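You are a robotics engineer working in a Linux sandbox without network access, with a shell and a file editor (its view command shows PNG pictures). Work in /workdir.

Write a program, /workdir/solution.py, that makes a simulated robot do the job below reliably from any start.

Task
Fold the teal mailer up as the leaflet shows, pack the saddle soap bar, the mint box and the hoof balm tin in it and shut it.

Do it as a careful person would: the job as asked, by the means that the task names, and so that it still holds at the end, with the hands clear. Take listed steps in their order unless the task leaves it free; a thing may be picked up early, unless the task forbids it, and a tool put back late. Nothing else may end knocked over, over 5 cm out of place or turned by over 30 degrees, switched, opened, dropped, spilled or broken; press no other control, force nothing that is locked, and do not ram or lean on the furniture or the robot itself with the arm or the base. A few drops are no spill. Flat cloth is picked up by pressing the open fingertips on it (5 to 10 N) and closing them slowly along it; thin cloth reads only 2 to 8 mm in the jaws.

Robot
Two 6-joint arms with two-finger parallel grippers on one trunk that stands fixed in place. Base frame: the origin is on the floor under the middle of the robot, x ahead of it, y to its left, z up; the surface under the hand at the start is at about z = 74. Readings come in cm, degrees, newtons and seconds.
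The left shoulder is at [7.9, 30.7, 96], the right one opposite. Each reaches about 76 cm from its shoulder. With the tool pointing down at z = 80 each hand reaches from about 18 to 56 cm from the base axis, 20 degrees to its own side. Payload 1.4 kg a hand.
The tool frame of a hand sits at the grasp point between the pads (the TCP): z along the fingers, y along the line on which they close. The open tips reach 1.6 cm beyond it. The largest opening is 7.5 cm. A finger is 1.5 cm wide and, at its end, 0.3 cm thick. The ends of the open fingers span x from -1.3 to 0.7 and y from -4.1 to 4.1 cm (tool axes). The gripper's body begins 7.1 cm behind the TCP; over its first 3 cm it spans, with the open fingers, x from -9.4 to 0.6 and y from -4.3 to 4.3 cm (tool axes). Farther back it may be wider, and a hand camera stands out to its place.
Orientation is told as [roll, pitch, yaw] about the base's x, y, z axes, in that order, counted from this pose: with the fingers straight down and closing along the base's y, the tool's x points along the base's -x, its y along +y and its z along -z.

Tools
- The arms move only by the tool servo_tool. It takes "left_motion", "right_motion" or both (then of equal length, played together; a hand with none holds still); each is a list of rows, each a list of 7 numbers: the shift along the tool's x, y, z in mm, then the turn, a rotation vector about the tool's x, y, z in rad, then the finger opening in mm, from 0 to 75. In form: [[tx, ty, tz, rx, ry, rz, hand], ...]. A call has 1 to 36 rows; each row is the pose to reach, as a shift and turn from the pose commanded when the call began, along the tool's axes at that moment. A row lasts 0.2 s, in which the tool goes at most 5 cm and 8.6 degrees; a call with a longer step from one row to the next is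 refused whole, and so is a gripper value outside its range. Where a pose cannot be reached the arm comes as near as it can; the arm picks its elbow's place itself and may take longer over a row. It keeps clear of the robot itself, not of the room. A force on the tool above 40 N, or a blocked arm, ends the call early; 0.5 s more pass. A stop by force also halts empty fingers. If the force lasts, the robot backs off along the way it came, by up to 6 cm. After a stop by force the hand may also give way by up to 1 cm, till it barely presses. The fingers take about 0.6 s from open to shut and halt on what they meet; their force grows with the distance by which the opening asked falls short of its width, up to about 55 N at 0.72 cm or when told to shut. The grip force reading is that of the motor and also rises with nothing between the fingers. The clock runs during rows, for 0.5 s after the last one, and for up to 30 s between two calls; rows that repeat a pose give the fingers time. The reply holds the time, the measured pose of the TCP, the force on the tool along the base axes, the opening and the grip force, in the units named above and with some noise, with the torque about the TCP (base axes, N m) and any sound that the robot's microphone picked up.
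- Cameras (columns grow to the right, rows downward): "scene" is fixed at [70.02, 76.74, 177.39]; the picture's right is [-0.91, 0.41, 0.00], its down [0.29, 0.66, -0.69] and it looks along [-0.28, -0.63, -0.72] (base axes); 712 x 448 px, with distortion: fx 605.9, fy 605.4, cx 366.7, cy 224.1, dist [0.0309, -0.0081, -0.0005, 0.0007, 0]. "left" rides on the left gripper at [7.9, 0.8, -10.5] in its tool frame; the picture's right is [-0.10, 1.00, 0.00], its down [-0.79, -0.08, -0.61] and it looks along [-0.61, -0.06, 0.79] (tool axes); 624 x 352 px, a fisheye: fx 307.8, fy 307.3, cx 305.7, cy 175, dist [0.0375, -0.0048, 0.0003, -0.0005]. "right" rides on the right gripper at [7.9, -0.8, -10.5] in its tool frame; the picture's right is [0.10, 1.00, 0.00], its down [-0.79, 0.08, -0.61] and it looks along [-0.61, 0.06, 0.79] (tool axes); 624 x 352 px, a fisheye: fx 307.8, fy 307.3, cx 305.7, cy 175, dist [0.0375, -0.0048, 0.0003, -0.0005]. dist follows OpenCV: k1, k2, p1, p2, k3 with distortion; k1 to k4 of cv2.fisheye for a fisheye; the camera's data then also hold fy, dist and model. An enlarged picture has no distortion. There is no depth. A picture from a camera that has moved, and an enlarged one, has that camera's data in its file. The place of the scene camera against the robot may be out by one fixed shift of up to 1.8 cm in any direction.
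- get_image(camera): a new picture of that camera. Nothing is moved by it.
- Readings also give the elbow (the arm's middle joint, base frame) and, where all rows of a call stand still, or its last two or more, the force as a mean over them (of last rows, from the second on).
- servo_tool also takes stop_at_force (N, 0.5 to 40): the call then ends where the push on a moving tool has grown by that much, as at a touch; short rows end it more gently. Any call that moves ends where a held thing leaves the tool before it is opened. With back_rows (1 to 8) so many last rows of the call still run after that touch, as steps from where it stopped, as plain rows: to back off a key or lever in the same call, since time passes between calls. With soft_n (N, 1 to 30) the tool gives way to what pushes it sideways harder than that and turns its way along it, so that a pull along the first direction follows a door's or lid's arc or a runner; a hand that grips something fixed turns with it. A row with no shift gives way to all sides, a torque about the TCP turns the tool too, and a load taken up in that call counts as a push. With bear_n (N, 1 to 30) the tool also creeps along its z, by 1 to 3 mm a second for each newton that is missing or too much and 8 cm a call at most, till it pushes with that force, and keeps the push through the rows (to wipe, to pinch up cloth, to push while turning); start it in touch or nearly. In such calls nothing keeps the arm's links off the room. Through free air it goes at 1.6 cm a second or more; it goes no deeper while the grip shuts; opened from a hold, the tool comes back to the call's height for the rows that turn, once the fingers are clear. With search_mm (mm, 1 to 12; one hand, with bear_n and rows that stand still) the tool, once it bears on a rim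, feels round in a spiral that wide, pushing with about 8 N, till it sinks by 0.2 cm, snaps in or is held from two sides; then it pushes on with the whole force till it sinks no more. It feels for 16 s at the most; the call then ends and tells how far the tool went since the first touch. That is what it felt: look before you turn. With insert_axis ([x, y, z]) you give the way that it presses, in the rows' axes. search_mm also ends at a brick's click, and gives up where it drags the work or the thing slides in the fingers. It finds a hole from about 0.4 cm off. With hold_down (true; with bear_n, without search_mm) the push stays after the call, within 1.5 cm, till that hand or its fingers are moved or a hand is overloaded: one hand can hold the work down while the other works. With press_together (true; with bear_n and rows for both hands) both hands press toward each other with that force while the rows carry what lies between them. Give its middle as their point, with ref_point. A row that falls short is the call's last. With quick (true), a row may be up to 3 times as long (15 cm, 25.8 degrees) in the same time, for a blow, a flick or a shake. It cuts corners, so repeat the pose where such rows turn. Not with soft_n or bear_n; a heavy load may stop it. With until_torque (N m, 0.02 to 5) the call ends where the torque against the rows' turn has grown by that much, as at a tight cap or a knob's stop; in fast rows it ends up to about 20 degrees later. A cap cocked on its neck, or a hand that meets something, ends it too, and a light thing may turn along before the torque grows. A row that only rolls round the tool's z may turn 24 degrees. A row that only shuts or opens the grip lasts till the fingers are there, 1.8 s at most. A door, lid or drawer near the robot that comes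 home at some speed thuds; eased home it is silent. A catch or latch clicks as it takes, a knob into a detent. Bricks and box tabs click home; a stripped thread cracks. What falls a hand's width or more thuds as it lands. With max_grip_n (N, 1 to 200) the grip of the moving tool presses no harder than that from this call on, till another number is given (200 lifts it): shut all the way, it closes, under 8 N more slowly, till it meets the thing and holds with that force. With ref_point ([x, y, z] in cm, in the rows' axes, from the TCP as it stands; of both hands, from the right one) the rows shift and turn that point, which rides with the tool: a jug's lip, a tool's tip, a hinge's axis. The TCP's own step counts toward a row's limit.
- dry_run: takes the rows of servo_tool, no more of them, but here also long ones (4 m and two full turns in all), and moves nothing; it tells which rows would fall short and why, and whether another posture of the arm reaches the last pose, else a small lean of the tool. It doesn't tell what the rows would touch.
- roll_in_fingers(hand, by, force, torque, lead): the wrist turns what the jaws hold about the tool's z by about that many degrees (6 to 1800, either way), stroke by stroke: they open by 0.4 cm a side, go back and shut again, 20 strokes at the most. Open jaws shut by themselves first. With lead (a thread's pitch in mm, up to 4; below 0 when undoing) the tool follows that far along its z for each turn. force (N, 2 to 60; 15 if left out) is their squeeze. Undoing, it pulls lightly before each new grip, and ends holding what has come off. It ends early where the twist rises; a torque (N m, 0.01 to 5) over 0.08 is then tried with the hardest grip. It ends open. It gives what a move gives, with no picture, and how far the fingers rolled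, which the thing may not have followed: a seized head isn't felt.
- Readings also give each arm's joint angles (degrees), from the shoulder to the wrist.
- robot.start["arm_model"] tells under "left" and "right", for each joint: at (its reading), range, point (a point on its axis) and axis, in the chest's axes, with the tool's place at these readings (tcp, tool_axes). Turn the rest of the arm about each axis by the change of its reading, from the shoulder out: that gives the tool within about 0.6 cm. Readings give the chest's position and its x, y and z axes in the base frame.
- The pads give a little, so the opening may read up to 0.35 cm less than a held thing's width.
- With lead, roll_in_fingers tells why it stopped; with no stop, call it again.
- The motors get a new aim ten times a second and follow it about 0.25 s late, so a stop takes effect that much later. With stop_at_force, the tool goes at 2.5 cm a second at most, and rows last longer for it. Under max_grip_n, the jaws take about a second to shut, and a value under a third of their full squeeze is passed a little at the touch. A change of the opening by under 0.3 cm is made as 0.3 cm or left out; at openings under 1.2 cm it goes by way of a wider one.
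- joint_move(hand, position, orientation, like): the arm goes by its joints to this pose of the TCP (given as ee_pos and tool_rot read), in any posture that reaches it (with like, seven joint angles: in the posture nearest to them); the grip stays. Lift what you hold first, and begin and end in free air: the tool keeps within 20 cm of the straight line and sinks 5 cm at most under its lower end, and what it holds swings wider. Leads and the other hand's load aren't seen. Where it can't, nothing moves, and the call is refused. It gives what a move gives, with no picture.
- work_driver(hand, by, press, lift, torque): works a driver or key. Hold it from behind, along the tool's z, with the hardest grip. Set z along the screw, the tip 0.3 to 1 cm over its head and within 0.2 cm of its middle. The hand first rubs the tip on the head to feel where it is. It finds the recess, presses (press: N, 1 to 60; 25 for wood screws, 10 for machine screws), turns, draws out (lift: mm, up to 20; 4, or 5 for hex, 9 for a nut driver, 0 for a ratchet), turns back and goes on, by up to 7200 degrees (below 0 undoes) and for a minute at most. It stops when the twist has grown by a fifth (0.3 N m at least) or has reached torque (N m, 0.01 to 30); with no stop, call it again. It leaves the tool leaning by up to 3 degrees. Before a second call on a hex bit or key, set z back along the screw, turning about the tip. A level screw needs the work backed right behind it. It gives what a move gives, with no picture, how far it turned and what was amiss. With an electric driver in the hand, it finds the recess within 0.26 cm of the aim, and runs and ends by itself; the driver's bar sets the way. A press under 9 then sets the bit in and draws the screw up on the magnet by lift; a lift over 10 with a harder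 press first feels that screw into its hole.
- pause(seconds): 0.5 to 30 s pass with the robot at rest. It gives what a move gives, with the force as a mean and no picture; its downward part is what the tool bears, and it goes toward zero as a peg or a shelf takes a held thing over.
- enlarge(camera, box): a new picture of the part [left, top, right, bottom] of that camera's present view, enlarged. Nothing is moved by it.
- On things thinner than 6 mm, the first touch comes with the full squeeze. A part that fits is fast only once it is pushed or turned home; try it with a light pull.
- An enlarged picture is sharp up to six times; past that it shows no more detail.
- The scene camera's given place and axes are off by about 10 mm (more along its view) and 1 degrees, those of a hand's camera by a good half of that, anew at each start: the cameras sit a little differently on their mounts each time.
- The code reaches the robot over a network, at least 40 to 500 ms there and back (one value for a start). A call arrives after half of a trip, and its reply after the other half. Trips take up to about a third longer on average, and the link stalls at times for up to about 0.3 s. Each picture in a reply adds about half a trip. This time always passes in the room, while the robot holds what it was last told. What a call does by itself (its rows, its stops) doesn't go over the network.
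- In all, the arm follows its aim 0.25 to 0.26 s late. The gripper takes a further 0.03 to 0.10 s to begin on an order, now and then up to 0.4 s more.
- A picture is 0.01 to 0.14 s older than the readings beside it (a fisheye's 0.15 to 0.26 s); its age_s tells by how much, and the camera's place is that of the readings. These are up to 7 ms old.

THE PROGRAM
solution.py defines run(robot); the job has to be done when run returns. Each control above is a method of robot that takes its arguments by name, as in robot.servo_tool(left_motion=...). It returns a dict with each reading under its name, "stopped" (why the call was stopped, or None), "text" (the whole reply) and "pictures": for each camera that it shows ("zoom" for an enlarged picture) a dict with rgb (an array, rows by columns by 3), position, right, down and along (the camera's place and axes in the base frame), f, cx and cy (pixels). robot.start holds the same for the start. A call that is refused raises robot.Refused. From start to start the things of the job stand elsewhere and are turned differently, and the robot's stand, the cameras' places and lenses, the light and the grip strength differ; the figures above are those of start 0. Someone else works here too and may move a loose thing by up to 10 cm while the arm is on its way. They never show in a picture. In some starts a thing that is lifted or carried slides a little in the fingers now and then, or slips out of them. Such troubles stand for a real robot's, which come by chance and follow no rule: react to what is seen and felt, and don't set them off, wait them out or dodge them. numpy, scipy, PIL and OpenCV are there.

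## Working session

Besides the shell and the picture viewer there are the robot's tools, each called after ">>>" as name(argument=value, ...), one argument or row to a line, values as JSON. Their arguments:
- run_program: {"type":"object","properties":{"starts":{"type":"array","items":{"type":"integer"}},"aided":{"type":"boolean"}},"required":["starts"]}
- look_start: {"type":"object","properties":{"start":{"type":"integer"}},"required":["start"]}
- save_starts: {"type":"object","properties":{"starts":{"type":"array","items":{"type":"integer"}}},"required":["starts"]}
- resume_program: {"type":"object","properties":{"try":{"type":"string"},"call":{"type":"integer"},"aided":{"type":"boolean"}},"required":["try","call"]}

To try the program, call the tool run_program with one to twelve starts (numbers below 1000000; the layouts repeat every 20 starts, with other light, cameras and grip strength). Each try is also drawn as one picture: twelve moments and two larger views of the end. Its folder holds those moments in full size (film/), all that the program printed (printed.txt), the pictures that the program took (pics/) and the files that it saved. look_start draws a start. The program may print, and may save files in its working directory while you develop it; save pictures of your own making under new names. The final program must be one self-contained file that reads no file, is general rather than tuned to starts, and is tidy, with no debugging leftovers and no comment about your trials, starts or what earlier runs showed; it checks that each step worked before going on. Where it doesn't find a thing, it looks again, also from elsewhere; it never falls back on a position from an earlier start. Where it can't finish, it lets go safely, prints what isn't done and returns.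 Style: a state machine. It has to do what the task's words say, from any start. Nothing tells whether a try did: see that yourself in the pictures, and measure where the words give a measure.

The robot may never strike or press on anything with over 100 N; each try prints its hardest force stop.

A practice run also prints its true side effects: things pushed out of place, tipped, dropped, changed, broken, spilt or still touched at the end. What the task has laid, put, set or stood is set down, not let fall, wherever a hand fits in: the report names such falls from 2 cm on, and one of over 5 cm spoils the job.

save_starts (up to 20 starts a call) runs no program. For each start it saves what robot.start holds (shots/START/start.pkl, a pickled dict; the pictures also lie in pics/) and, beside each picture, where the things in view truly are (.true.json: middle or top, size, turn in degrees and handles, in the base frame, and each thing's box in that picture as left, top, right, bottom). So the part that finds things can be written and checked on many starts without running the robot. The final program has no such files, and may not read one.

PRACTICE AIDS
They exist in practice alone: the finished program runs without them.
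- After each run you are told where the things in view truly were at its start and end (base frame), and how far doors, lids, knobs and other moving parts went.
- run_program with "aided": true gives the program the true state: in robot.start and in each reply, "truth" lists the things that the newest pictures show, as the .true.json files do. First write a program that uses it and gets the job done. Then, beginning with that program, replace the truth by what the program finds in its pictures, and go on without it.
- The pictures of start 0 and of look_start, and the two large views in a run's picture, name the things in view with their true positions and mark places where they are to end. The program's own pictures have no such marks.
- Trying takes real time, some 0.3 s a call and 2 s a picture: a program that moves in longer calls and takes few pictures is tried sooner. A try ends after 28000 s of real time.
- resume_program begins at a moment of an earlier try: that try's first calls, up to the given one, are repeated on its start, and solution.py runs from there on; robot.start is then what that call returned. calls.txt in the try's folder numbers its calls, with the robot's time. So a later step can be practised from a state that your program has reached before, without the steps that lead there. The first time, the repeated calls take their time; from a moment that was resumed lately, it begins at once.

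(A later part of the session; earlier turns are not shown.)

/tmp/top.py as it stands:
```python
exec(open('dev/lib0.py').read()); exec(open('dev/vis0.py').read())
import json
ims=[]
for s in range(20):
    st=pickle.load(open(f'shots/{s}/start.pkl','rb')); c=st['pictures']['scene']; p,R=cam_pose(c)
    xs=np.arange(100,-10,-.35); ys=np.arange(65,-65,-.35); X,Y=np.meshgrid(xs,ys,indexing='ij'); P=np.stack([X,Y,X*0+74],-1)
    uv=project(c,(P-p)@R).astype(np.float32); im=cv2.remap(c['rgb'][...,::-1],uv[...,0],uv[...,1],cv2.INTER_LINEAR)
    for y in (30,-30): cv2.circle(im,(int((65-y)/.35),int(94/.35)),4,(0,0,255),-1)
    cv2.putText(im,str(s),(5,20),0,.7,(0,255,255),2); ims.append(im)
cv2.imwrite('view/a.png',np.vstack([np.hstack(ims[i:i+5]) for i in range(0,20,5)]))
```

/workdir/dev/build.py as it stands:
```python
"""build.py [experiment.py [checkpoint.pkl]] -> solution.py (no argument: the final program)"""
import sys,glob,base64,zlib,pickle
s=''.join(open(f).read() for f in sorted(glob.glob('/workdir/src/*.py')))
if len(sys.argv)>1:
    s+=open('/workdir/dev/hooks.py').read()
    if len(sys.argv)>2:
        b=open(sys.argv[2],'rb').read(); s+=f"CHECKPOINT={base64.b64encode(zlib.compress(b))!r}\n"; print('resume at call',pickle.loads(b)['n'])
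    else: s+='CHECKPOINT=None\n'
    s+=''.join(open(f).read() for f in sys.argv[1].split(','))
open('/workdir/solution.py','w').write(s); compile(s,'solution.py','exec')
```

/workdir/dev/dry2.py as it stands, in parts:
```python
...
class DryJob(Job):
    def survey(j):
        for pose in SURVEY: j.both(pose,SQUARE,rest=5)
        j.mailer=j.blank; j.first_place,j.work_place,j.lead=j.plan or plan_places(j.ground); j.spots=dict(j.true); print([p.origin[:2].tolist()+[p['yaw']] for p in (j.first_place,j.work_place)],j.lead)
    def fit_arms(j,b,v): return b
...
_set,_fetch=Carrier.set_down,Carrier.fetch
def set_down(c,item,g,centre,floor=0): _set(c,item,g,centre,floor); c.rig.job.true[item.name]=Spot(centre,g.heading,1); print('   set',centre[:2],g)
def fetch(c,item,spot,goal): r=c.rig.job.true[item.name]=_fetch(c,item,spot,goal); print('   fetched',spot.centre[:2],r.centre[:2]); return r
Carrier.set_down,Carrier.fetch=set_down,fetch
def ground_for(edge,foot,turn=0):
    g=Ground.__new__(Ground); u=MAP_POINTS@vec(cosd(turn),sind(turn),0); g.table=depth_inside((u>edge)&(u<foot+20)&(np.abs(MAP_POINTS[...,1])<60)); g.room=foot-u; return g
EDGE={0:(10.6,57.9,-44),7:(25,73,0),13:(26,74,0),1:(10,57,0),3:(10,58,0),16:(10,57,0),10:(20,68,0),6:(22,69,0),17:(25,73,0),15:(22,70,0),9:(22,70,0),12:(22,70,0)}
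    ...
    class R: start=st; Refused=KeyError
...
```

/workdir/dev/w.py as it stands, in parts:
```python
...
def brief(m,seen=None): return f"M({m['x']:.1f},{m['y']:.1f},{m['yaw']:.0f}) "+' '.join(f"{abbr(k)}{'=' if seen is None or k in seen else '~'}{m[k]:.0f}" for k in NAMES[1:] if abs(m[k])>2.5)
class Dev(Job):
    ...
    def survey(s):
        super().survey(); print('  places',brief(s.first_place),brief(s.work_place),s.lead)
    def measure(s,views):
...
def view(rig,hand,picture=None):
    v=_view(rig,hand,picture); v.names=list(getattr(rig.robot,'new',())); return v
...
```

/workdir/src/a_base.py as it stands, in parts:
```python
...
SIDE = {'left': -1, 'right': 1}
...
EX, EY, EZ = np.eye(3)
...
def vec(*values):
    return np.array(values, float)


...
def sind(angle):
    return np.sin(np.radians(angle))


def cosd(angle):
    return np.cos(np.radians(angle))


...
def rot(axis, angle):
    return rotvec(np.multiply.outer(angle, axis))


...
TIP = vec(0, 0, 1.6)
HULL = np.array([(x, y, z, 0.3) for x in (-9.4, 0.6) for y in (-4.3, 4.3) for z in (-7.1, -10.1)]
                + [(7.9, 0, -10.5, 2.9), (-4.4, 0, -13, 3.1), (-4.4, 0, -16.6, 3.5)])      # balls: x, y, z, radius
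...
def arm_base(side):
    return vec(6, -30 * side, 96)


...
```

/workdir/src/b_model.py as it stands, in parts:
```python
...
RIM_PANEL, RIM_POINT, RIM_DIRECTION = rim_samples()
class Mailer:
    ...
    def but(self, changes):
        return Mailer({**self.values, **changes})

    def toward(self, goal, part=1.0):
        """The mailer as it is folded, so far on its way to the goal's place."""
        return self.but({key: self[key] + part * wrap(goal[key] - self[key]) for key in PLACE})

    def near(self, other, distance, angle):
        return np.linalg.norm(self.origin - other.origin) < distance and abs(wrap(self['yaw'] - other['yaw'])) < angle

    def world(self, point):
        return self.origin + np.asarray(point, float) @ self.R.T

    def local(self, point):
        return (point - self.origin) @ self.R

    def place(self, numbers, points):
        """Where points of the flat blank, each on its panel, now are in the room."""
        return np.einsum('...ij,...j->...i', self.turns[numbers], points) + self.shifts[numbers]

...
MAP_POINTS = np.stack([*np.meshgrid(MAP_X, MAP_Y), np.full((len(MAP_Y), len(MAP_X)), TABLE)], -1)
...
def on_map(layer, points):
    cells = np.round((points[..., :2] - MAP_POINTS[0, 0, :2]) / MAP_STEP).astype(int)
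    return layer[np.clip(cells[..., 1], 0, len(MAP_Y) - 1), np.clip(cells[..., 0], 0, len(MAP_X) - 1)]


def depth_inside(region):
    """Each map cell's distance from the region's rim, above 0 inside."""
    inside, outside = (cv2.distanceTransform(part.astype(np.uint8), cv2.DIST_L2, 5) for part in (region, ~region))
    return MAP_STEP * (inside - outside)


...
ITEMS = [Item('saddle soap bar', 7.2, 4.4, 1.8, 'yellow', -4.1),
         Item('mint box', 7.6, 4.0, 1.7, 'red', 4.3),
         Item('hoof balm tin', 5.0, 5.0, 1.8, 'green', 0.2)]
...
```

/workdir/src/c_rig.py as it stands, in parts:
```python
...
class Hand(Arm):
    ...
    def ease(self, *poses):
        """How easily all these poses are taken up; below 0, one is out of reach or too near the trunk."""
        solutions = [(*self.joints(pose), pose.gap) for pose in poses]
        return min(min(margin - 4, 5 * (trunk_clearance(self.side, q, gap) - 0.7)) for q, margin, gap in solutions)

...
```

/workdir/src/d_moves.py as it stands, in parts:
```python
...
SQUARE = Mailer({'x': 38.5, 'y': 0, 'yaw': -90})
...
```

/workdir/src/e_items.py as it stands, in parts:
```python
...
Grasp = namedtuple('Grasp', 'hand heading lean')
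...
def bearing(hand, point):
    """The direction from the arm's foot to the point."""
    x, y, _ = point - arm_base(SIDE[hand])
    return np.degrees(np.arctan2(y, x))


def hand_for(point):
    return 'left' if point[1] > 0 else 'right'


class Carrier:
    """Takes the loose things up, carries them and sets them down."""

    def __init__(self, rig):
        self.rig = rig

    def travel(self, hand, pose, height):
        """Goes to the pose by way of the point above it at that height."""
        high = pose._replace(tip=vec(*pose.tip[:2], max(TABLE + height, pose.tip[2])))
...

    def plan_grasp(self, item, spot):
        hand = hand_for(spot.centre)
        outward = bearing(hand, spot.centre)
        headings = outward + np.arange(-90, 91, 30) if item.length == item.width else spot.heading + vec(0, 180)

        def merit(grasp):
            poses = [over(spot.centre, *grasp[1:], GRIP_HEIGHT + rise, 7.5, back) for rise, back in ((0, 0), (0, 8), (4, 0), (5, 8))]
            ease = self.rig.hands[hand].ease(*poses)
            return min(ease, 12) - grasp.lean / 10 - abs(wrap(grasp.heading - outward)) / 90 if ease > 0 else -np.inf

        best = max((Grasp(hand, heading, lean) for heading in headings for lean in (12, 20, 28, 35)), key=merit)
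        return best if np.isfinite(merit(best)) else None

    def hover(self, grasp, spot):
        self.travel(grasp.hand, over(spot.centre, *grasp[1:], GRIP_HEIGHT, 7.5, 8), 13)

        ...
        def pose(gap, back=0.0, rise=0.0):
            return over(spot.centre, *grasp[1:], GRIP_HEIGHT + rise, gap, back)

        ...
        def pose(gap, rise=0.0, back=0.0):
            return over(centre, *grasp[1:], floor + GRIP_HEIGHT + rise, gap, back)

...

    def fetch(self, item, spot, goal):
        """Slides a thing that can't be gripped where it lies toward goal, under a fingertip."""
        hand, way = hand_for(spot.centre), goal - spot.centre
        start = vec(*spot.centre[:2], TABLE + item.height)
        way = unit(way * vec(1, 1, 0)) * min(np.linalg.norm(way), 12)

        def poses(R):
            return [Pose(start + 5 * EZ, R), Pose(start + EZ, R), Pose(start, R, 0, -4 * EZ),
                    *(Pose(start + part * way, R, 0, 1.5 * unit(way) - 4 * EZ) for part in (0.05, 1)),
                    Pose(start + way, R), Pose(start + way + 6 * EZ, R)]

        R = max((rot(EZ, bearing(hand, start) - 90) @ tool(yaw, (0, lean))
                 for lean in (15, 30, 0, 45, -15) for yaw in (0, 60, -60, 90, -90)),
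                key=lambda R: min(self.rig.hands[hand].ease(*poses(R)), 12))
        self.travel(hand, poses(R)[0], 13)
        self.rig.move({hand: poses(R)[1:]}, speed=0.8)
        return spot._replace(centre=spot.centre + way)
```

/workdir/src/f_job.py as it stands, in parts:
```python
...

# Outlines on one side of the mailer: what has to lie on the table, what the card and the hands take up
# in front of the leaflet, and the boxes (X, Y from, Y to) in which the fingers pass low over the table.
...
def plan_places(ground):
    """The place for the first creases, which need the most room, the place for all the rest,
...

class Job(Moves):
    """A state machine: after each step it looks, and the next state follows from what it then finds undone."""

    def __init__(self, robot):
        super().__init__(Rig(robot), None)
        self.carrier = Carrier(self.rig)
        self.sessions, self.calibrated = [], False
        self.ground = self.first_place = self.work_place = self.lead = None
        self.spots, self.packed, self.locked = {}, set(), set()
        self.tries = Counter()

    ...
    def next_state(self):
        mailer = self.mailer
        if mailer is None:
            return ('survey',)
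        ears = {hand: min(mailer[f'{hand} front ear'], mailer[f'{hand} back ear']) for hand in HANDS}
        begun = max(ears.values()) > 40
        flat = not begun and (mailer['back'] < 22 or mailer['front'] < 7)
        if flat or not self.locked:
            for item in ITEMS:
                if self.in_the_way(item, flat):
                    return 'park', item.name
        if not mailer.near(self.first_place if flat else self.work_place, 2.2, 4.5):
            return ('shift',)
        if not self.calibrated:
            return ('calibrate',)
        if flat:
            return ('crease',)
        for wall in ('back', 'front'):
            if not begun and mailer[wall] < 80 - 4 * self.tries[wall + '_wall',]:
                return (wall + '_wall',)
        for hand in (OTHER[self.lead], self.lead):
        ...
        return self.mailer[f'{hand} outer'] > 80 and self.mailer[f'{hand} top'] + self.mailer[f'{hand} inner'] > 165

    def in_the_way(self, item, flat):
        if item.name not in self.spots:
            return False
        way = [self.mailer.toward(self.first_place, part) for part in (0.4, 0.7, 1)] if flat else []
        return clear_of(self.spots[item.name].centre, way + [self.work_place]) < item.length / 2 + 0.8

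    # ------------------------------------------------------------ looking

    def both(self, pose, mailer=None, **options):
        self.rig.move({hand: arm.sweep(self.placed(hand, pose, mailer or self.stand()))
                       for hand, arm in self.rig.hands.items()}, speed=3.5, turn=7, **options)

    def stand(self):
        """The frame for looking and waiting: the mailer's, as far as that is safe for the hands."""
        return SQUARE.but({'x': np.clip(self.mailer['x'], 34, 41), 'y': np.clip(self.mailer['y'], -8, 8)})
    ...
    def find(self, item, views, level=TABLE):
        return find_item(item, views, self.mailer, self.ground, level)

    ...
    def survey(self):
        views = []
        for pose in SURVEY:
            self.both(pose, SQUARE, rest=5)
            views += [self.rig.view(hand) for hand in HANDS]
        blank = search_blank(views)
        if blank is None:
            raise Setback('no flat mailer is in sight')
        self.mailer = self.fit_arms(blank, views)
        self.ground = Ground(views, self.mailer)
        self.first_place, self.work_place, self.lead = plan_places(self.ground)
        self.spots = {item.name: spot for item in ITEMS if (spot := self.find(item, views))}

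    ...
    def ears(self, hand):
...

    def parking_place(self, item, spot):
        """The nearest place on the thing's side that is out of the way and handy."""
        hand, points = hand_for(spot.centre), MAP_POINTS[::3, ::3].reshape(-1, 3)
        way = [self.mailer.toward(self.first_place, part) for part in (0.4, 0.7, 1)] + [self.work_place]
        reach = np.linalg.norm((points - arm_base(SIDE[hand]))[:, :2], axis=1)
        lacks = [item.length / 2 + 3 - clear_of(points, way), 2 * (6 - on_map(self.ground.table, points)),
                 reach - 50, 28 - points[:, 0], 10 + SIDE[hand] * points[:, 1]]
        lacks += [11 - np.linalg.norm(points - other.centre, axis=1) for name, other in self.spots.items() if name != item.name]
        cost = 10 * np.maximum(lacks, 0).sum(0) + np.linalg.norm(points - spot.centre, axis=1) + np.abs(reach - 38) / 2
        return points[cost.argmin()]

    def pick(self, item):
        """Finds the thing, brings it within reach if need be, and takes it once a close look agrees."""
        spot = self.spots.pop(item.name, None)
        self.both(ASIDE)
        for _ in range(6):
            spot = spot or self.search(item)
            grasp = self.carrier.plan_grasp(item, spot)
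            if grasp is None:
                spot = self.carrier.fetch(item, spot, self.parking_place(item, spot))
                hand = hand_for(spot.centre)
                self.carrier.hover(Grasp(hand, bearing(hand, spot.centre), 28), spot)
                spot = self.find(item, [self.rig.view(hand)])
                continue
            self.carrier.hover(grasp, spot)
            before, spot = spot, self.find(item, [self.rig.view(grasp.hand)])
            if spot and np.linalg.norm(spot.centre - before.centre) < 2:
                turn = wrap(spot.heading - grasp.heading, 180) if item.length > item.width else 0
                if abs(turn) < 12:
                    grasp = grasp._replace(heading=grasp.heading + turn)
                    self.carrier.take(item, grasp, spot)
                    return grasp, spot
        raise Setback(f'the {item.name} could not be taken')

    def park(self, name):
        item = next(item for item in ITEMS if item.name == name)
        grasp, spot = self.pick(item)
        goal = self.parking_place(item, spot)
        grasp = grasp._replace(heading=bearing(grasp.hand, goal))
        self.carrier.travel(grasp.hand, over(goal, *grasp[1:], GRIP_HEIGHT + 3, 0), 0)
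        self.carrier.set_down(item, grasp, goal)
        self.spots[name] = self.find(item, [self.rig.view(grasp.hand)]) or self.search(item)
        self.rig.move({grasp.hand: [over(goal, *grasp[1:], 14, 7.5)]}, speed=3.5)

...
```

View /workdir/view/a.png

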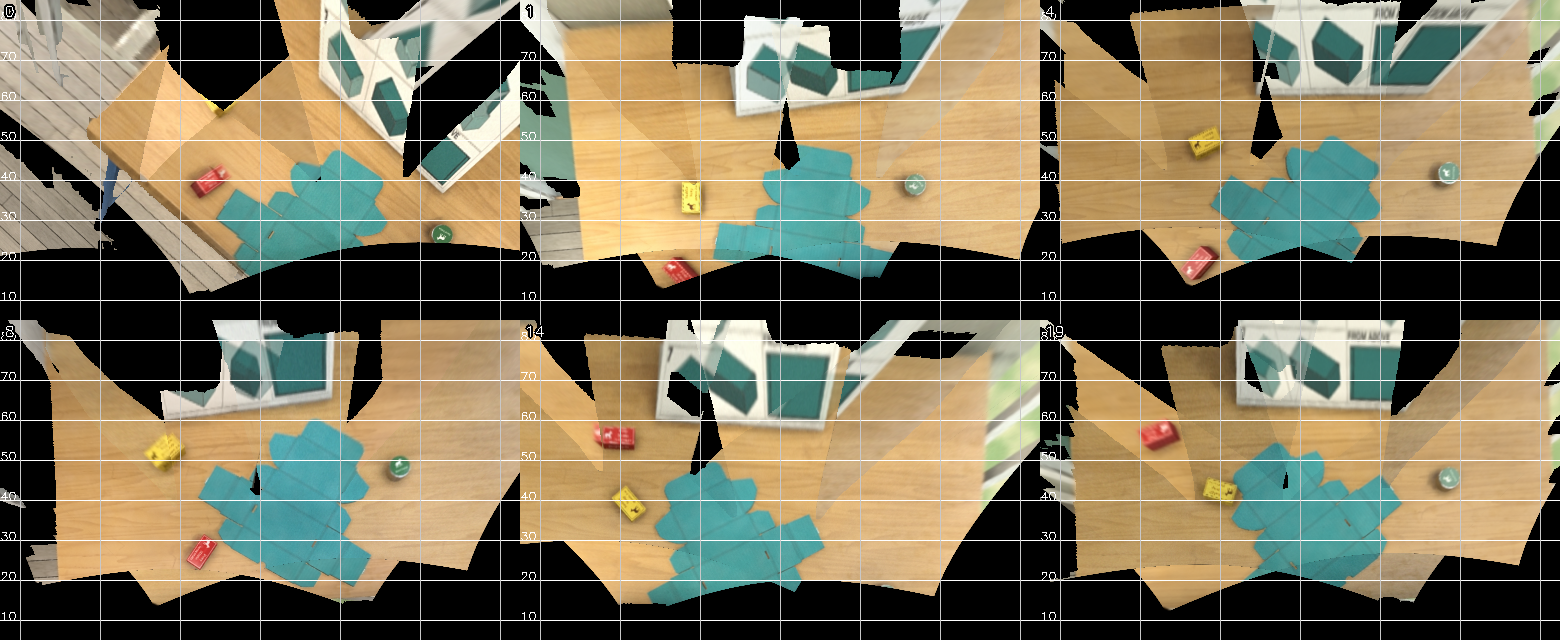

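```bash
cd /workdir && python3 - <<'E'
p='src/f_job.py'; s=open(p).read()
a=s.index("# Outlines on one side"); b=s.index("class Job(Moves):")
s=s[:a]+'''# Outlines on one side of the mailer: what has to lie on the table, and what the card and the hands take up
# in front of the leaflet.
FOOTING = [(10, -6), (10, 6), (2, -9.5)]
FLAT_OUTLINE = [(0, 28), (7, 27.6), (14, 19.5), (19, 14)]
LEAD_OUTLINE = [(25, 21), (29, 18), (31, 14)]
WORK_OUTLINE = [(0, 20), (12, 21), (25, 21), (33, 17), (39, 3)]

# Boxes (middle X, Y, half width, half depth) that the card sweeps, or in which the fingers pass low over the table.
BLANK_ZONES = [(0, 0, 22.6, 5.4), (0, 4.8, 13.7, 16.3), (0, 24, 7.8, 3.2)]
SHOVEL_ZONE = (18, 14.5, 5.5, 7.5)
WORK_ZONES = [(0, 0.5, 31, 6.5), (0, 15, 14.5, 28.5)]

TRIES = 4


def outline(mailer, points, sides=(-1, 1)):
    return mailer.world([(side * x, y, 0) for side in sides for x, y in points])


class Plan:
    """The place for the first creases, which need the most room, the place for all the rest,
    and the hand that leads the first creases."""

    def __init__(self, ground):
        self.ground = ground
        grid = [SQUARE.but({'x': x, 'y': y, 'yaw': yaw})
                for x in np.arange(29.5, 42) for y in np.arange(-8, 9, 2) for yaw in (-95, -90, -85)]
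        self.first, self.lead = min(((mailer, hand) for hand in ('right', 'left') for mailer in grid), key=self.flat_cost)
        self.work = min(grid, key=lambda mailer: self.cost(mailer, outline(mailer, WORK_OUTLINE), 1.2))

    def cost(self, mailer, reach, x_spread):
        lack = (np.maximum(-on_map(self.ground.room, reach), 0).max()
                + np.maximum(0.5 - on_map(self.ground.table, outline(mailer, FOOTING)), 0).max())
        return (4 * lack + ((mailer['x'] - SQUARE['x']) / x_spread) ** 2
                + (mailer['y'] / 5) ** 2 + ((mailer['yaw'] + 90) / 4) ** 2)

    def flat_cost(self, choice):
        mailer, hand = choice
        reach = np.vstack([outline(mailer, FLAT_OUTLINE), outline(mailer, LEAD_OUTLINE, [SIDE[hand]])])
        return self.cost(mailer, reach, 6)

    def clearance(self, points, blank):
        """How far points lie from where the card and the fingers have yet to pass; blank is the mailer while flat."""
        zones = [(self.work, zone) for zone in WORK_ZONES]
        if blank:
            zones.append((self.first, vec(SIDE[self.lead], 1, 1, 1) * SHOVEL_ZONE))
            zones += [(blank.toward(self.first, part), zone) for part in (0.25, 0.5, 0.75, 1) for zone in BLANK_ZONES]
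        beyond = np.array([np.abs(mailer.local(points)[..., :2] - zone[:2]) - zone[2:] for mailer, zone in zones])
        return (np.linalg.norm(np.maximum(beyond, 0), axis=-1) + np.minimum(beyond.max(-1), 0)).min(0)

    def parking_place(self, item, spot, others, blank):
        """The nearest place for this thing that is out of the way and handy."""
        hand, points = hand_for(spot.centre), MAP_POINTS[::2, ::2].reshape(-1, 3)
        corners = footprint(item, points, bearing(hand, points))
        reach = np.linalg.norm((points - arm_base(SIDE[hand]))[:, :2], axis=1)
        clear, inside = self.clearance(corners, blank).min(-1), on_map(self.ground.table, corners).min(-1)
        lacks = [(2.5 - clear) / 2, 5 * (1.4 - clear), (4 - inside) / 2, 5 * (1.5 - inside), reach - 52, 31 - reach,
                 30 - points[:, 0], 10 + SIDE[hand] * points[:, 1]]
        lacks += [10 - np.linalg.norm(points - other.centre, axis=1) for other in others]
        cost = 10 * np.maximum(lacks, 0).sum(0) + np.linalg.norm(points - spot.centre, axis=1) + np.abs(reach - 40) / 2
        return points[cost.argmin()]


'''+s[b:]
s=s.replace("self.ground = self.first_place = self.work_place = self.lead = None","self.ground = self.plan = self.lead = None")
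a=s.index("        begun = max(ears"); b=s.index("            return ('shift',)")
s=s[:a]+'''        begun, flat = max(ears.values()) > 40, self.flat()
        for item in ITEMS:
            if not self.locked and self.in_the_way(item):
                return 'park', item.name
        if not mailer.near(self.plan.first if flat else self.plan.work, 2.2, 4.5):
'''+s[b:]
a=s.index("    def in_the_way"); b=s.index("    # ------------------------------------------------------------ looking")
s=s[:a]+'''    def flat(self):
        """The mailer, as long as its front and back creases are not broken."""
        if min(self.mailer['back'] - 22, self.mailer['front'] - 7) < 0:
            return self.mailer

    def in_the_way(self, item):
        spot = self.spots.get(item.name)
        return spot and self.plan.clearance(footprint(item, spot.centre, spot.heading), self.flat()).min() < 0.5

'''+s[b:]
s=s.replace("        self.first_place, self.work_place, self.lead = plan_places(self.ground)\n","        self.plan = Plan(self.ground)\n        self.lead = self.plan.lead\n")
s=s.replace('''        mailer = self.mailer
        flat = mailer['back'] < 22 or mailer['front'] < 7
        goal = self.first_place if flat else self.work_place
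''','''        mailer, goal = self.mailer, self.plan.first if self.flat() else self.plan.work
''')
a=s.index("    def parking_place(self, item, spot):"); b=s.index("    def pick(self")
s=s[:a]+'''    def parking_place(self, item, spot):
        others = [other for name, other in self.spots.items() if name != item.name]
        return self.plan.parking_place(item, spot, others, self.flat())

'''+s[b:]
s=s.replace('''                hand = hand_for(spot.centre)
                self.carrier.hover(Grasp(hand, bearing(hand, spot.centre), 28), spot)
                spot = self.find(item, [self.rig.view(hand)])
''','''                spot = self.carrier.plan_grasp(item, spot) and spot
''')
open(p,'w').write(s)
p='src/e_items.py'; s=open(p).read()
s=s.replace('''    x, y, _ = point - arm_base(SIDE[hand])
''','''    x, y, _ = (point - arm_base(SIDE[hand])).T
''')
s=s.replace('''class Carrier:''','''def footprint(item, centre, heading):
    """Points round the rim of a thing that lies there."""
    rim = np.array([(x, y, 0) for x in (-0.5, 0, 0.5) for y in (-0.5, 0.5)]) * vec(item.length, item.width, 0)
    return centre[..., None, :] + rim @ rot(EZ, -heading)


class Carrier:''')
open(p,'w').write(s)
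p='dev/dry2.py'; s=open(p).read()
s=s.replace("j.first_place,j.work_place,j.lead=j.plan or plan_places(j.ground);","j.plan=Plan(j.ground); j.lead=j.plan.lead;").replace("(j.first_place,j.work_place)","(j.plan.first,j.plan.work)")
s=s.replace("g.table=depth_inside((u>edge)&(u<foot+20)&(np.abs(MAP_POINTS[...,1])<60))","v=MAP_POINTS@vec(-sind(turn),cosd(turn),0); g.table=depth_inside((u>edge)&(u<foot+20*(np.abs(v)>22))&(np.abs(v)<(66 if turn else 54)))")
open(p,'w').write(s)
p='dev/w.py'; s=open(p).read()
s=s.replace("brief(s.first_place),brief(s.work_place)","brief(s.plan.first),brief(s.plan.work)")
open(p,'w').write(s)
E
for s in 0 1 2 3 4 5 6 8 9 10 11 12 13 14 15 16 17 18 19; do echo "== $s"; python3 dev/dry2.py $s -i | grep -v -E '^   (shut|clasp|unclasp|tilt|set_down):[0-9]+ card' | sed -E 's/np.float64\(([-0-9]+)[.0-9]*\)/\1/; s/Grasp\(hand=//; s/heading=//' | tr '\n' '|' | tr -s ' '; echo; done
```

```text
== 0
[[38.5, 0.0, -90], [37.5, 6.0, -90]] left| fetched [62.7 8.7] [57.97 19.73]| set [54. 29.] 'left', -1, lean=28)| set [50. 28.] 'left', -2, lean=12)| drag:781 reach 2.5@7/8 r [ 18. 60. 38. 70. 69. -60.]| set [37.9 10.1] 'left', 0, lean=12)| set [37.9 1.7] 'left', 0, lean=12)| set [37.5 5.8] 'right', 90, lean=12)|time 314|
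== 1
[[29.5, 0.0, -90], [36.5, 0.0, -90]] right| set [50. 23.] 'left', -9, lean=12)| set [ 39. -37.] 'right', -11, lean=12)| set [36.9 4.1] 'left', 0, lean=12)| fetched [20.4 25.9] [30.38 32.57]| set [36.9 -4.3] 'left', 0, lean=12)| set [36.5 -0.2] 'right', 90, lean=12)|time 302|
== 2
[[33.5, 0.0, -90], [38.5, 0.0, -90]] right| set [ 51. -29.] 'right', 1, lean=12)| set [38.9 4.1] 'left', 0, lean=12)| set [38.9 -4.3] 'left', 0, lean=12)| set [38.5 -0.2] 'right', 90, lean=12)|time 265|
== 3
[[29.5, 0.0, -90], [37.5, 0.0, -90]] right| set [51. 22.] 'left', -10, lean=12)| set [37.9 4.1] 'left', 0, lean=35)| set [37.9 -4.3] 'left', 0, lean=12)| set [37.5 -0.2] 'right', 90, lean=12)|time 270|
== 4
[[33.5, 0.0, -90], [38.5, 0.0, -90]] right| set [38.9 4.1] 'left', 0, lean=20)| fetched [24.1 24.9] [32.85 33.11]| set [38.9 -4.3] 'left', 0, lean=12)| set [38.5 -0.2] 'right', 90, lean=12)|time 251|
== 5
[[33.5, 0.0, -90], [38.5, 0.0, -90]] right| set [ 51. -29.] 'right', 1, lean=12)| set [38.9 4.1] 'left', 0, lean=12)| set [38.9 -4.3] 'left', 0, lean=12)| set [38.5 -0.2] 'right', 90, lean=12)|time 270|
== 6
[[38.5, 0.0, -90], [38.5, 0.0, -90]] right| set [ 51. -29.] 'right', 1, lean=35)| set [38.9 4.1] 'left', 0, lean=12)| set [38.9 -4.3] 'left', 0, lean=12)| set [38.5 -0.2] 'right', 90, lean=12)|time 257|
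== 8
[[33.5, 0.0, -90], [38.5, 0.0, -90]] right| set [45. 36.] 'left', 8, lean=12)| set [38.9 4.1] 'left', 0, lean=20)| set [38.9 -4.3] 'left', 0, lean=12)| set [38.5 -0.2] 'right', 90, lean=12)|time 264|
== 9
[[38.5, 0.0, -90], [38.5, 0.0, -90]] right| set [40. 36.] 'left', 10, lean=12)| fetched [60.5 23.1] [57. 23.]| fetched [57. 23.] [57. 23.]| fetched [57. 23.] [57. 23.]| fetched [57. 23.] [57. 23.]| fetched [57. 23.] [57. 23.]| fetched [57. 23.] [57. 23.]|pack saddle soap bar - the saddle soap bar could not be taken| fetched [57. 23.] [57. 23.]| fetched [57. 23.] [57. 23.]| fetched [57. 23.] [57. 23.]| fetched [57. 23.] [57. 23.]| fetched [57. 23.] [57. 23.]| fetched [57. 23.] [57. 23.]|pack saddle soap bar - the saddle soap bar could not be taken| fetched [57. 23.] [57. 23.]| fetched [57. 23.] [57. 23.]| fetched [57. 23.] [57. 23.]| fetched [57. 23.] [57. 23.]| fetched [57. 23.] [57. 23.]| fetched [57. 23.] [57. 23.]|pack saddle soap bar - the saddle soap bar could not be taken| fetched [57. 23.] [57. 23.]| fetched [57. 23.] [57. 23.]| fetched [57. 23.] [57. 23.]| fetched [57. 23.] [57. 23.]| fetched [57. 23.] [57. 23.]| fetched [57. 23.] [57. 23.]|pack saddle soap bar - the saddle soap bar could not be taken|Not done: pack saddle soap bar and what follows it.|time 530|
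== 10
[[38.5, 0.0, -90], [38.5, 0.0, -90]] right| set [46. 37.] 'left', 9, lean=12)| set [ 57. -29.] 'right', 1, lean=28)| set [38.9 4.1] 'left', 0, lean=12)| set [38.9 -4.3] 'left', 0, lean=28)| set [38.5 -0.2] 'right', 90, lean=20)|time 273|
== 11
[[33.5, 0.0, -90], [38.5, 0.0, -90]] right| set [38. 37.] 'left', 12, lean=12)| set [ 45. -37.] 'right', -10, lean=12)| set [38.9 4.1] 'left', 0, lean=12)| set [38.9 -4.3] 'left', 0, lean=12)| set [38.5 -0.2] 'right', 90, lean=12)|time 290|
== 12
[[38.5, 0.0, -90], [38.5, 0.0, -90]] right| fetched [57.2 18.7] [56. 20.]| fetched [56. 20.] [56. 20.]| fetched [56. 20.] [56. 20.]| fetched [56. 20.] [56. 20.]| fetched [56. 20.] [56. 20.]| fetched [56. 20.] [56. 20.]|park saddle soap bar - the saddle soap bar could not be taken| set [38. 37.] 'left', 12, lean=12)| fetch:1206 card 0.2@6/19 lcamera/left wing| fetched [56. 20.] [56. 20.]| fetch:1206 card 0.2@6/19 lcamera/left wing| fetched [56. 20.] [56. 20.]| fetch:1206 card 0.2@6/19 lcamera/left wing| fetched [56. 20.] [56. 20.]| fetch:1206 card 0.2@6/19 lcamera/left wing| fetched [56. 20.] [56. 20.]| fetch:1206 card 0.2@6/19 lcamera/left wing| fetched [56. 20.] [56. 20.]| fetch:1206 card 0.2@6/19 lcamera/left wing| fetched [56. 20.] [56. 20.]|pack saddle soap bar - the saddle soap bar could not be taken| fetch:1206 card 0.2@6/19 lcamera/left wing| fetched [56. 20.] [56. 20.]| fetch:1206 card 0.2@6/19 lcamera/left wing| fetched [56. 20.] [56. 20.]| fetch:1206 card 0.2@6/19 lcamera/left wing| fetched [56. 20.] [56. 20.]| fetch:1206 card 0.2@6/19 lcamera/left wing| fetched [56. 20.] [56. 20.]| fetch:1206 card 0.2@6/19 lcamera/left wing| fetched [56. 20.] [56. 20.]| fetch:1206 card 0.2@6/19 lcamera/left wing| fetched [56. 20.] [56. 20.]|pack saddle soap bar - the saddle soap bar could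 not be taken| fetch:1206 card 0.2@6/19 lcamera/left wing| fetched [56. 20.] [56. 20.]| fetch:1206 card 0.2@6/19 lcamera/left wing| fetched [56. 20.] [56. 20.]| fetch:1206 card 0.2@6/19 lcamera/left wing| fetched [56. 20.] [56. 20.]| fetch:1206 card 0.2@6/19 lcamera/left wing| fetched [56. 20.] [56. 20.]| fetch:1206 card 0.2@6/19 lcamera/left wing| fetched [56. 20.] [56. 20.]| fetch:1206 card 0.2@6/19 lcamera/left wing| fetched [56. 20.] [56. 20.]|pack saddle soap bar - the saddle soap bar could not be taken| fetch:1206 card 0.2@6/19 lcamera/left wing| fetched [56. 20.] [56. 20.]| fetch:1206 card 0.2@6/19 lcamera/left wing| fetched [56. 20.] [56. 20.]| fetch:1206 card 0.2@6/19 lcamera/left wing| fetched [56. 20.] [56. 20.]| fetch:1206 card 0.2@6/19 lcamera/left wing| fetched [56. 20.] [56. 20.]| fetch:1206 card 0.2@6/19 lcamera/left wing| fetched [56. 20.] [56. 20.]| fetch:1206 card 0.2@6/19 lcamera/left wing| fetched [56. 20.] [56. 20.]|pack saddle soap bar - the saddle soap bar could not be taken|Not done: pack saddle soap bar and what follows it.|time 636|
== 13
[[38.5, 0.0, -90], [38.5, 0.0, -90]] right| set [45. 36.] 'left', 8, lean=12)| hover:1156 card 0.0@18/22 lcamera/left wing| take:1163 card 0.3@0/9 lcamera/left wing| set [38.9 4.1] 'left', 0, lean=35)| set [38.9 -4.3] 'left', 0, lean=12)| set [38.5 -0.2] 'right', 90, lean=20)|time 252|
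== 14
[[33.5, 0.0, -90], [38.5, 0.0, -90]] right| set [38.9 4.1] 'left', 0, lean=12)| fetched [56. 42.5] [56. 42.]| fetched [56. 42.] [56. 42.]| fetched [56. 42.] [56. 42.]| fetched [56. 42.] [56. 42.]| fetched [56. 42.] [56. 42.]| fetched [56. 42.] [56. 42.]|pack mint box - the mint box could not be taken| fetched [56. 42.] [56. 42.]| fetched [56. 42.] [56. 42.]| fetched [56. 42.] [56. 42.]| fetched [56. 42.] [56. 42.]| fetched [56. 42.] [56. 42.]| fetched [56. 42.] [56. 42.]|pack mint box - the mint box could not be taken| fetched [56. 42.] [56. 42.]| fetched [56. 42.] [56. 42.]| fetched [56. 42.] [56. 42.]| fetched [56. 42.] [56. 42.]| fetched [56. 42.] [56. 42.]| fetched [56. 42.] [56. 42.]|pack mint box - the mint box could not be taken| fetched [56. 42.] [56. 42.]| fetched [56. 42.] [56. 42.]| fetched [56. 42.] [56. 42.]| fetched [56. 42.] [56. 42.]| fetched [56. 42.] [56. 42.]| fetched [56. 42.] [56. 42.]|pack mint box - the mint box could not be taken|Not done: pack mint box and what follows it.|time 568|
== 15
[[38.5, 0.0, -90], [38.5, 0.0, -90]] right| set [37. 37.] 'left', 12, lean=12)| set [38.9 4.1] 'left', 0, lean=12)| set [38.9 -4.3] 'left', 0, lean=12)| set [38.5 -0.2] 'right', 90, lean=28)|time 249|
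== 16
[[29.5, 0.0, -90], [36.5, 0.0, -90]] right| set [ 44. -37.] 'right', -10, lean=12)| set [36.9 4.1] 'left', 0, lean=12)| set [36.9 -4.3] 'left', 0, lean=12)| set [36.5 -0.2] 'right', 90, lean=12)|time 268|
== 17
[[38.5, 0.0, -90], [38.5, 0.0, -90]] right| set [43. 36.] 'left', 9, lean=12)| set [ 45. -37.] 'right', -10, lean=12)| fetched [66.3 24.6] [57. 25.]| fetched [57. 25.] [57. 25.]| fetched [57. 25.] [57. 25.]| fetched [57. 25.] [57. 25.]| fetched [57. 25.] [57. 25.]| fetched [57. 25.] [57. 25.]|pack saddle soap bar - the saddle soap bar could not be taken| fetched [57. 25.] [57. 25.]| fetched [57. 25.] [57. 25.]| fetched [57. 25.] [57. 25.]| fetched [57. 25.] [57. 25.]| fetched [57. 25.] [57. 25.]| fetched [57. 25.] [57. 25.]|pack saddle soap bar - the saddle soap bar could not be taken| fetched [57. 25.] [57. 25.]| fetched [57. 25.] [57. 25.]| fetched [57. 25.] [57. 25.]| fetched [57. 25.] [57. 25.]| fetched [57. 25.] [57. 25.]| fetched [57. 25.] [57. 25.]|pack saddle soap bar - the saddle soap bar could not be taken| fetched [57. 25.] [57. 25.]| fetched [57. 25.] [57. 25.]| fetched [57. 25.] [57. 25.]| fetched [57. 25.] [57. 25.]| fetched [57. 25.] [57. 25.]| fetched [57. 25.] [57. 25.]|pack saddle soap bar - the saddle soap bar could not be taken|Not done: pack saddle soap bar and what follows it.|time 559|
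== 18
[[33.5, 0.0, -90], [38.5, 0.0, -90]] right| set [52. 28.] 'left', -2, lean=12)| set [ 45. -37.] 'right', -10, lean=12)| set [38.9 4.1] 'left', 0, lean=12)| set [38.9 -4.3] 'left', 0, lean=12)| set [38.5 -0.2] 'right', 90, lean=12)|time 287|
== 19
[[33.5, 0.0, -90], [38.5, 0.0, -90]] right| set [52. 21.] 'left', -11, lean=12)| set [38.9 4.1] 'left', 0, lean=12)| fetched [59.2 32.8] [57. 33.]| set [38.9 -4.3] 'left', 0, lean=35)| set [38.5 -0.2] 'right', 90, lean=12)|time 282|
```

```bash
cd /workdir && python3 - <<'E'
p='src/f_job.py'; s=open(p).read()
a=s.index("    def parking_place(self, item, spot, others, blank):"); b=s.index("class Job(Moves):")
s=s[:a]+'''    def parking_place(self, item, spot, taken, blank, farthest):
        """The nearest place for this thing that is out of the way, handy and clear of the points that are taken."""
        hand, points = hand_for(spot.centre), MAP_POINTS[::2, ::2].reshape(-1, 3)
        reach = np.linalg.norm((points - arm_base(SIDE[hand]))[:, :2], axis=1)
        points, reach = points[(reach > 28) & (reach < farthest)], reach[(reach > 28) & (reach < farthest)]
        corners = footprint(item, points, bearing(hand, points))
        clear, inside = self.clearance(corners, blank).min(-1), on_map(self.ground.table, corners).min(-1)
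        apart = np.min([np.linalg.norm(corners - point, axis=-1).min(-1) for point in taken] or [clear + 9], 0)
        lacks = [(3 - clear) / 2, 5 * (1.2 - clear), (4 - inside) / 2, 5 * (1 - inside), (5 - apart) / 2, 5 * (2.5 - apart),
                 32 - reach, 30 - points[:, 0], 10 + SIDE[hand] * points[:, 1]]
        cost = 10 * np.maximum(lacks, 0).sum(0) + np.linalg.norm(points - spot.centre, axis=1) + np.abs(reach - 40) / 2
        return points[cost.argmin()]


'''+s[b:]
a=s.index("    def parking_place(self, item, spot):"); b=s.index("    def pick(self")
s=s[:a]+'''    def parking_place(self, item, spot, farthest):
        taken = [point for other in ITEMS if other != item and other.name in self.spots
                 for point in footprint(other, *self.spots[other.name][:2])]
        return self.plan.parking_place(item, spot, taken, self.flat(), farthest)

'''+s[b:]
s=s.replace("self.carrier.fetch(item, spot, self.parking_place(item, spot))","self.carrier.fetch(item, spot, self.parking_place(item, spot, 44), self.mailer)")
s=s.replace("goal = self.parking_place(item, spot)","goal = self.parking_place(item, spot, 49 + grasp.lean / 3)")
s=s.replace("self.carrier.plan_grasp(item, spot)","self.carrier.plan_grasp(item, spot, self.mailer)")
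open(p,'w').write(s)
p='src/e_items.py'; s=open(p).read()
s=s.replace('''class Carrier:''','''def card_clearance(mailer, poses):
    """How far the gripper's body and its camera keep from the mailer in these poses."""
    rim = mailer.place(RIM_PANEL[::4], RIM_POINT[::4])
    balls = np.array([pose.tip + (HULL[:, :3] - TIP) @ pose.R.T for pose in poses])
    return (np.linalg.norm(balls[..., None, :] - rim, axis=-1).min(-1) - HULL[:, 3]).min()


class Carrier:''')
s=s.replace("def plan_grasp(self, item, spot):","def plan_grasp(self, item, spot, mailer):")
s=s.replace("            ease = self.rig.hands[hand].ease(*poses)\n","            ease = min(self.rig.hands[hand].ease(*poses), 4 * (card_clearance(mailer, poses) - 1))\n")
s=s.replace("def fetch(self, item, spot, goal):","def fetch(self, item, spot, goal, mailer):")
s=s.replace("key=lambda R: min(self.rig.hands[hand].ease(*poses(R)), 12))","key=lambda R: min(self.rig.hands[hand].ease(*poses(R)), 4 * (card_clearance(mailer, poses(R)) - 1), 12))")
open(p,'w').write(s)
p='dev/dry2.py'; s=open(p).read()
s=s.replace("def fetch(c,item,spot,goal): r=c.rig.job.true[item.name]=_fetch(c,item,spot,goal)","def fetch(c,item,spot,goal,m): r=c.rig.job.true[item.name]=_fetch(c,item,spot,goal,m)")
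open(p,'w').write(s)
E
cat > dev/alldry.sh <<'E'
for s in "$@"; do echo -n "$s: "; python3 /workdir/dev/dry2.py $s -i | grep -v -E '^   (shut|clasp|unclasp|tilt|set_down):[0-9]+ card' | sed -E 's/np.float64\(([-0-9]+)[.0-9]*\)/\1/; s/Grasp\(hand=//; s/heading=//' | grep -v -E "set \[3[678]\.[59] " | tr '\n' '|' | tr -s ' ' | cut -c1-420; echo; done
E
bash dev/alldry.sh 0 1 3 4 7 9 12 13 14 17 19; python3 dev/build.py dev/w.py
```

```text
0: [[38.5, 0.0, -90], [37.5, 6.0, -90]] left| fetched [62.7 8.7] [55.51 18.31]| set [54. 29.] 'left', -1, lean=20)| set [52. 27.] 'left', -3, lean=12)| drag:781 reach 2.5@7/8 r [ 18. 60. 38. 70. 69. -60.]|time 313|

1: [[29.5, 0.0, -90], [36.5, 0.0, -90]] right| set [50. 27.] 'left', -3, lean=12)| set [ 39. -37.] 'right', -11, lean=12)| fetched [20.4 25.9] [30.55 32.3 ]|time 302|

3: [[29.5, 0.0, -90], [37.5, 0.0, -90]] right| set [50. 20.] 'left', -12, lean=12)|time 270|

4: [[33.5, 0.0, -90], [38.5, 0.0, -90]] right| fetched [24.1 24.9] [33.15 32.78]|time 251|

7: [[38.5, 0.0, -90], [38.5, 0.0, -90]] right| set [38.7 3.1] 'left', 0.0, lean=35)| set [38.7 -5.3] 'left', 0.0, lean=12)| set [38.3 -1.2] 'right', 90.0, lean=12)|time 213|

9: [[38.5, 0.0, -90], [38.5, 0.0, -90]] right| set [39. 37.] 'left', 11, lean=12)| fetched [60.5 23.1] [52.85 32.35]|time 264|

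12: [[38.5, 0.0, -90], [38.5, 0.0, -90]] right| fetched [57.2 18.7] [51.36 29.18]| set [52. 29.] 'left', -1, lean=12)| set [38. 37.] 'left', 12, lean=12)|time 293|

13: [[38.5, 0.0, -90], [38.5, 0.0, -90]] right| set [45. 37.] 'left', 10, lean=12)| fetched [61.1 27.3] [53.51 36.59]|time 262|

14: [[33.5, 0.0, -90], [38.5, 0.0, -90]] right| fetched [56. 42.5] [49. 39.]| fetched [ 21.3 -24.8] [ 30.99 -31.88]|time 271|

17: [[38.5, 0.0, -90], [38.5, 0.0, -90]] right| set [44. 37.] 'left', 10, lean=12)| set [ 45. -37.] 'right', -10, lean=12)| fetched [66.3 24.6] [57.83 33.1 ]|time 288|

19: [[33.5, 0.0, -90], [38.5, 0.0, -90]] right| set [53. 22.] 'left', -9, lean=12)| fetched [59.2 32.8] [49. 37.]|time 285|
```

>>> run_program(
  starts=[7,2],
  aided=true,
)

```text
start 7: the program ran to its end; ended at 1191 s after 481 calls; force stops 0; side effects: none; picture: runs/079_start7/film.png
truly, at the start (base frame, cm): teal mailer middle [38.3, -1.0, 74.1], turned -90.0 degrees; saddle soap bar middle [64.7, 21.2, 74.9], turned -48.0 degrees; teal mailer inside top [38.7, -1.0, 74.3], turned -90.0 degrees; mint box middle [52.5, 30.1, 74.8], turned 78.0 degrees; hoof balm tin middle [36.5, -51.7, 74.9], turned 162.0 degrees; teal mailer right front ear middle [30.0, -12.2, 74.1], turned to -0.0 degrees (shut 90.0, open 0.0); teal mailer right outer wall middle [38.2, -13.5, 74.1], turned to -0.0 degrees (shut 90.0, open 0.0); teal mailer right wall top middle [38.2, -17.0, 74.1], turned to -0.0 degrees (shut 90.0, open 0.0); teal mailer left front ear middle [30.2, 10.3, 74.1], turned to -0.0 degrees (shut 90.0, open 0.0); teal mailer front wall middle [30.0, -1.0, 74.1], turned to 0.0 degrees (shut 90.0, open 0.0); teal mailer right inner wall middle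 [38.2, -20.4, 74.1], turned to -0.0 degrees (shut 90.0, open 0.0); teal mailer left outer wall middle [38.3, 11.5, 74.1], turned to -0.0 degrees (shut 90.0, open 0.0); teal mailer left wall top middle [38.3, 15.0, 74.1], turned to -0.0 degrees (shut 90.0, open 0.0); teal mailer left inner wall middle [38.4, 18.4, 74.1], turned to -0.0 degrees (shut 90.0, open 0.0); teal mailer right back ear middle [46.4, -12.3, 74.1], turned to 0.0 degrees (shut 90.0, open 0.0); teal mailer left back ear middle [46.5, 10.2, 74.1], turned to 0.0 degrees (shut 90.0, open 0.0)
truly, at the end (base frame, cm): teal mailer middle [39.3, -0.5, 74.1], turned -91.0 degrees; saddle soap bar middle [38.6, 4.7, 75.2], turned -1.0 degrees; teal mailer inside top [39.7, -0.5, 74.3], turned -91.0 degrees; mint box middle [38.8, -5.7, 75.1], turned -2.0 degrees; hoof balm tin middle [38.2, -0.9, 75.2], turned -75.0 degrees; teal mailer right lid wing middle [45.5, -11.1, 85.3], turned to 19.2 degrees (shut 90.0, open 0.0); teal mailer right wall top middle [39.1, -9.6, 80.5], turned to 80.6 degrees (shut 90.0, open 0.0); teal mailer left lid wing middle [44.6, 7.0, 85.9], turned to 103.4 degrees (shut 90.0, open 0.0); teal mailer left wall top middle [39.6, 8.5, 80.5], turned to 81.2 degrees (shut 90.0, open 0.0); teal mailer right outer wall middle [39.1, -9.9, 77.3], turned to 89.6 degrees (shut 90.0, open 0.0); teal mailer left outer wall middle [39.6, 8.8, 77.3], turned to 89.6 degrees (shut 90.0, open 0.0); teal mailer right inner wall middle [39.1, -9.2, 77.5], turned to 98.6 degrees (shut 90.0, open 0.0); teal mailer left inner wall middle [39.6, 8.1, 77.5], turned to 98.0 degrees (shut 90.0, open 0.0); teal mailer tuck flap middle [46.0, -0.7, 91.2], turned to 79.9 degrees (shut 90.0, open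 0.0); teal mailer lid middle [46.4, -0.7, 85.1], turned to -21.9 degrees (shut 90.0, open 0.0); teal mailer front wall middle [34.2, -0.4, 77.3], turned to 89.4 degrees (shut 90.0, open 0.0)
truly, parts that move: teal mailer right front ear turns from 90 (shut) to 0 (open) degrees: -0 at the start, -36.1 to 169.6 on the way, 89.5 at the end; teal mailer right outer wall turns from 90 (shut) to 0 (open) degrees: -0 at the start, -0 to 90.6 on the way, 89.6 at the end; teal mailer right wall top turns from 90 (shut) to 0 (open) degrees: -0 at the start, -0 to 99.2 on the way, 80.6 at the end; teal mailer left front ear turns from 90 (shut) to 0 (open) degrees: -0 at the start, -36.1 to 165.6 on the way, 89.5 at the end; teal mailer front wall turns from 90 (shut) to 0 (open) degrees: 0 at the start, 0 to 149 on the way, 89.4 at the end; teal mailer right inner wall turns from 90 (shut) to 0 (open) degrees: -0 at the start, -0 to 107.4 on the way, 98.6 at the end; teal mailer left outer wall turns from 90 (shut) to 0 (open) degrees: -0 at the start, -0 to 90.6 on the way, 89.6 at the end; teal mailer left wall top turns from 90 (shut) to 0 (open) degrees: -0 at the start, -0 to 99.4 on the way, 81.2 at the end

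start 2: the program ran to its end; ended at 683 s after 309 calls; force stops 1, the hardest at 171 N; side effects: none; picture: runs/079_start2/film.png
truly, at the start (base frame, cm): teal mailer middle [34.2, 9.2, 74.1], turned -88.0 degrees; saddle soap bar middle [41.1, 51.0, 74.9], turned 147.0 degrees; teal mailer inside top [34.6, 9.2, 74.3], turned -88.0 degrees; mint box middle [48.9, 35.1, 74.8], turned 125.0 degrees; hoof balm tin middle [42.7, -18.8, 74.9], turned -44.0 degrees; teal mailer right front ear middle [26.5, -2.4, 74.1], turned to -0.0 degrees (shut 90.0, open 0.0); teal mailer right outer wall middle [34.7, -3.3, 74.1], turned to -0.0 degrees (shut 90.0, open 0.0); teal mailer front wall middle [26.0, 8.8, 74.1], turned to 0.0 degrees (shut 90.0, open 0.0); teal mailer right wall top middle [34.8, -6.8, 74.1], turned to -0.0 degrees (shut 90.0, open 0.0); teal mailer left inner wall middle [33.5, 28.5, 74.1], turned to -0.0 degrees (shut 90.0, open 0.0); teal mailer left wall top middle [33.6, 25.1, 74.1], turned to -0.0 degrees (shut 90.0, open 0.0); teal mailer right inner wall middle [35.0, -10.2, 74.1], turned to -0.0 degrees (shut 90.0, open 0.0); teal mailer left outer wall middle [33.8, 21.6, 74.1], turned to -0.0 degrees (shut 90.0, open 0.0); teal mailer left front ear middle [25.7, 20.1, 74.1], turned to -0.0 degrees (shut 90.0, open 0.0); teal mailer right back ear middle [42.8, -1.8, 74.1], turned to 0.0 degrees (shut 90.0, open 0.0); teal mailer left back ear middle [42.0, 20.7, 74.1], turned to 0.0 degrees (shut 90.0, open 0.0)
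truly, at the end (base frame, cm): teal mailer middle [37.9, -0.2, 74.1], turned -90.0 degrees; saddle soap bar middle [41.1, 51.0, 74.9], turned 147.0 degrees; teal mailer inside top [38.3, -0.2, 74.3], turned -90.0 degrees; mint box middle [48.9, 35.1, 74.8], turned 125.0 degrees; hoof balm tin middle [50.5, -29.5, 74.9], turned -60.0 degrees; teal mailer right wall top middle [37.9, -9.2, 80.4], turned to 94.2 degrees (shut 90.0, open 0.0); teal mailer right lid wing middle [46.6, -10.7, 84.1], turned to 9.4 degrees (shut 90.0, open 0.0); teal mailer right front ear middle [35.0, -9.2, 77.2], turned to 89.4 degrees (shut 90.0, open 0.0); teal mailer left front ear middle [35.0, 8.7, 77.2], turned to 92.0 degrees (shut 90.0, open 0.0); teal mailer right outer wall middle [37.9, -9.5, 77.3], turned to 89.6 degrees (shut 90.0, open 0.0); teal mailer right inner wall middle [37.9, -8.8, 77.3], turned to 85.2 degrees (shut 90.0, open 0.0); teal mailer left lid wing middle [47.3, 10.2, 83.3], turned to -17.5 degrees (shut 90.0, open 0.0); teal mailer right back ear middle [40.9, -9.2, 77.2], turned to 89.7 degrees (shut 90.0, open 0.0); teal mailer left wall top middle [37.9, 15.8, 74.2], turned to 0.0 degrees (shut 90.0, open 0.0); teal mailer left outer wall middle [37.9, 12.3, 74.2], turned to 0.0 degrees (shut 90.0, open 0.0); teal mailer left inner wall middle [37.9, 19.2, 74.2], turned to 0.1 degrees (shut 90.0, open 0.0)
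truly, parts that move: teal mailer right front ear turns from 90 (shut) to 0 (open) degrees: -0 at the start, -46.2 to 164.2 on the way, 89.4 at the end; teal mailer right outer wall turns from 90 (shut) to 0 (open) degrees: -0 at the start, -0 to 90.6 on the way, 89.6 at the end; teal mailer front wall turns from 90 (shut) to 0 (open) degrees: 0 at the start, 0 to 151.6 on the way, 89.6 at the end; teal mailer right wall top turns from 90 (shut) to 0 (open) degrees: -0 at the start, -0 to 99.2 on the way, 94.2 at the end; teal mailer left inner wall turns from 90 (shut) to 0 (open) degrees: -0 at the start, -0 to 0.2 on the way, 0.1 at the end; teal mailer left wall top turns from 90 (shut) to 0 (open) degrees: -0 at the start, -0 to 0.3 on the way, 0 at the end; teal mailer right inner wall turns from 90 (shut) to 0 (open) degrees: -0 at the start, -0 to 104.1 on the way, 85.2 at the end; teal mailer left outer wall turns from 90 (shut) to 0 (open) degrees: -0 at the start, -0 to 4.1 on the way, 0 at the end
```

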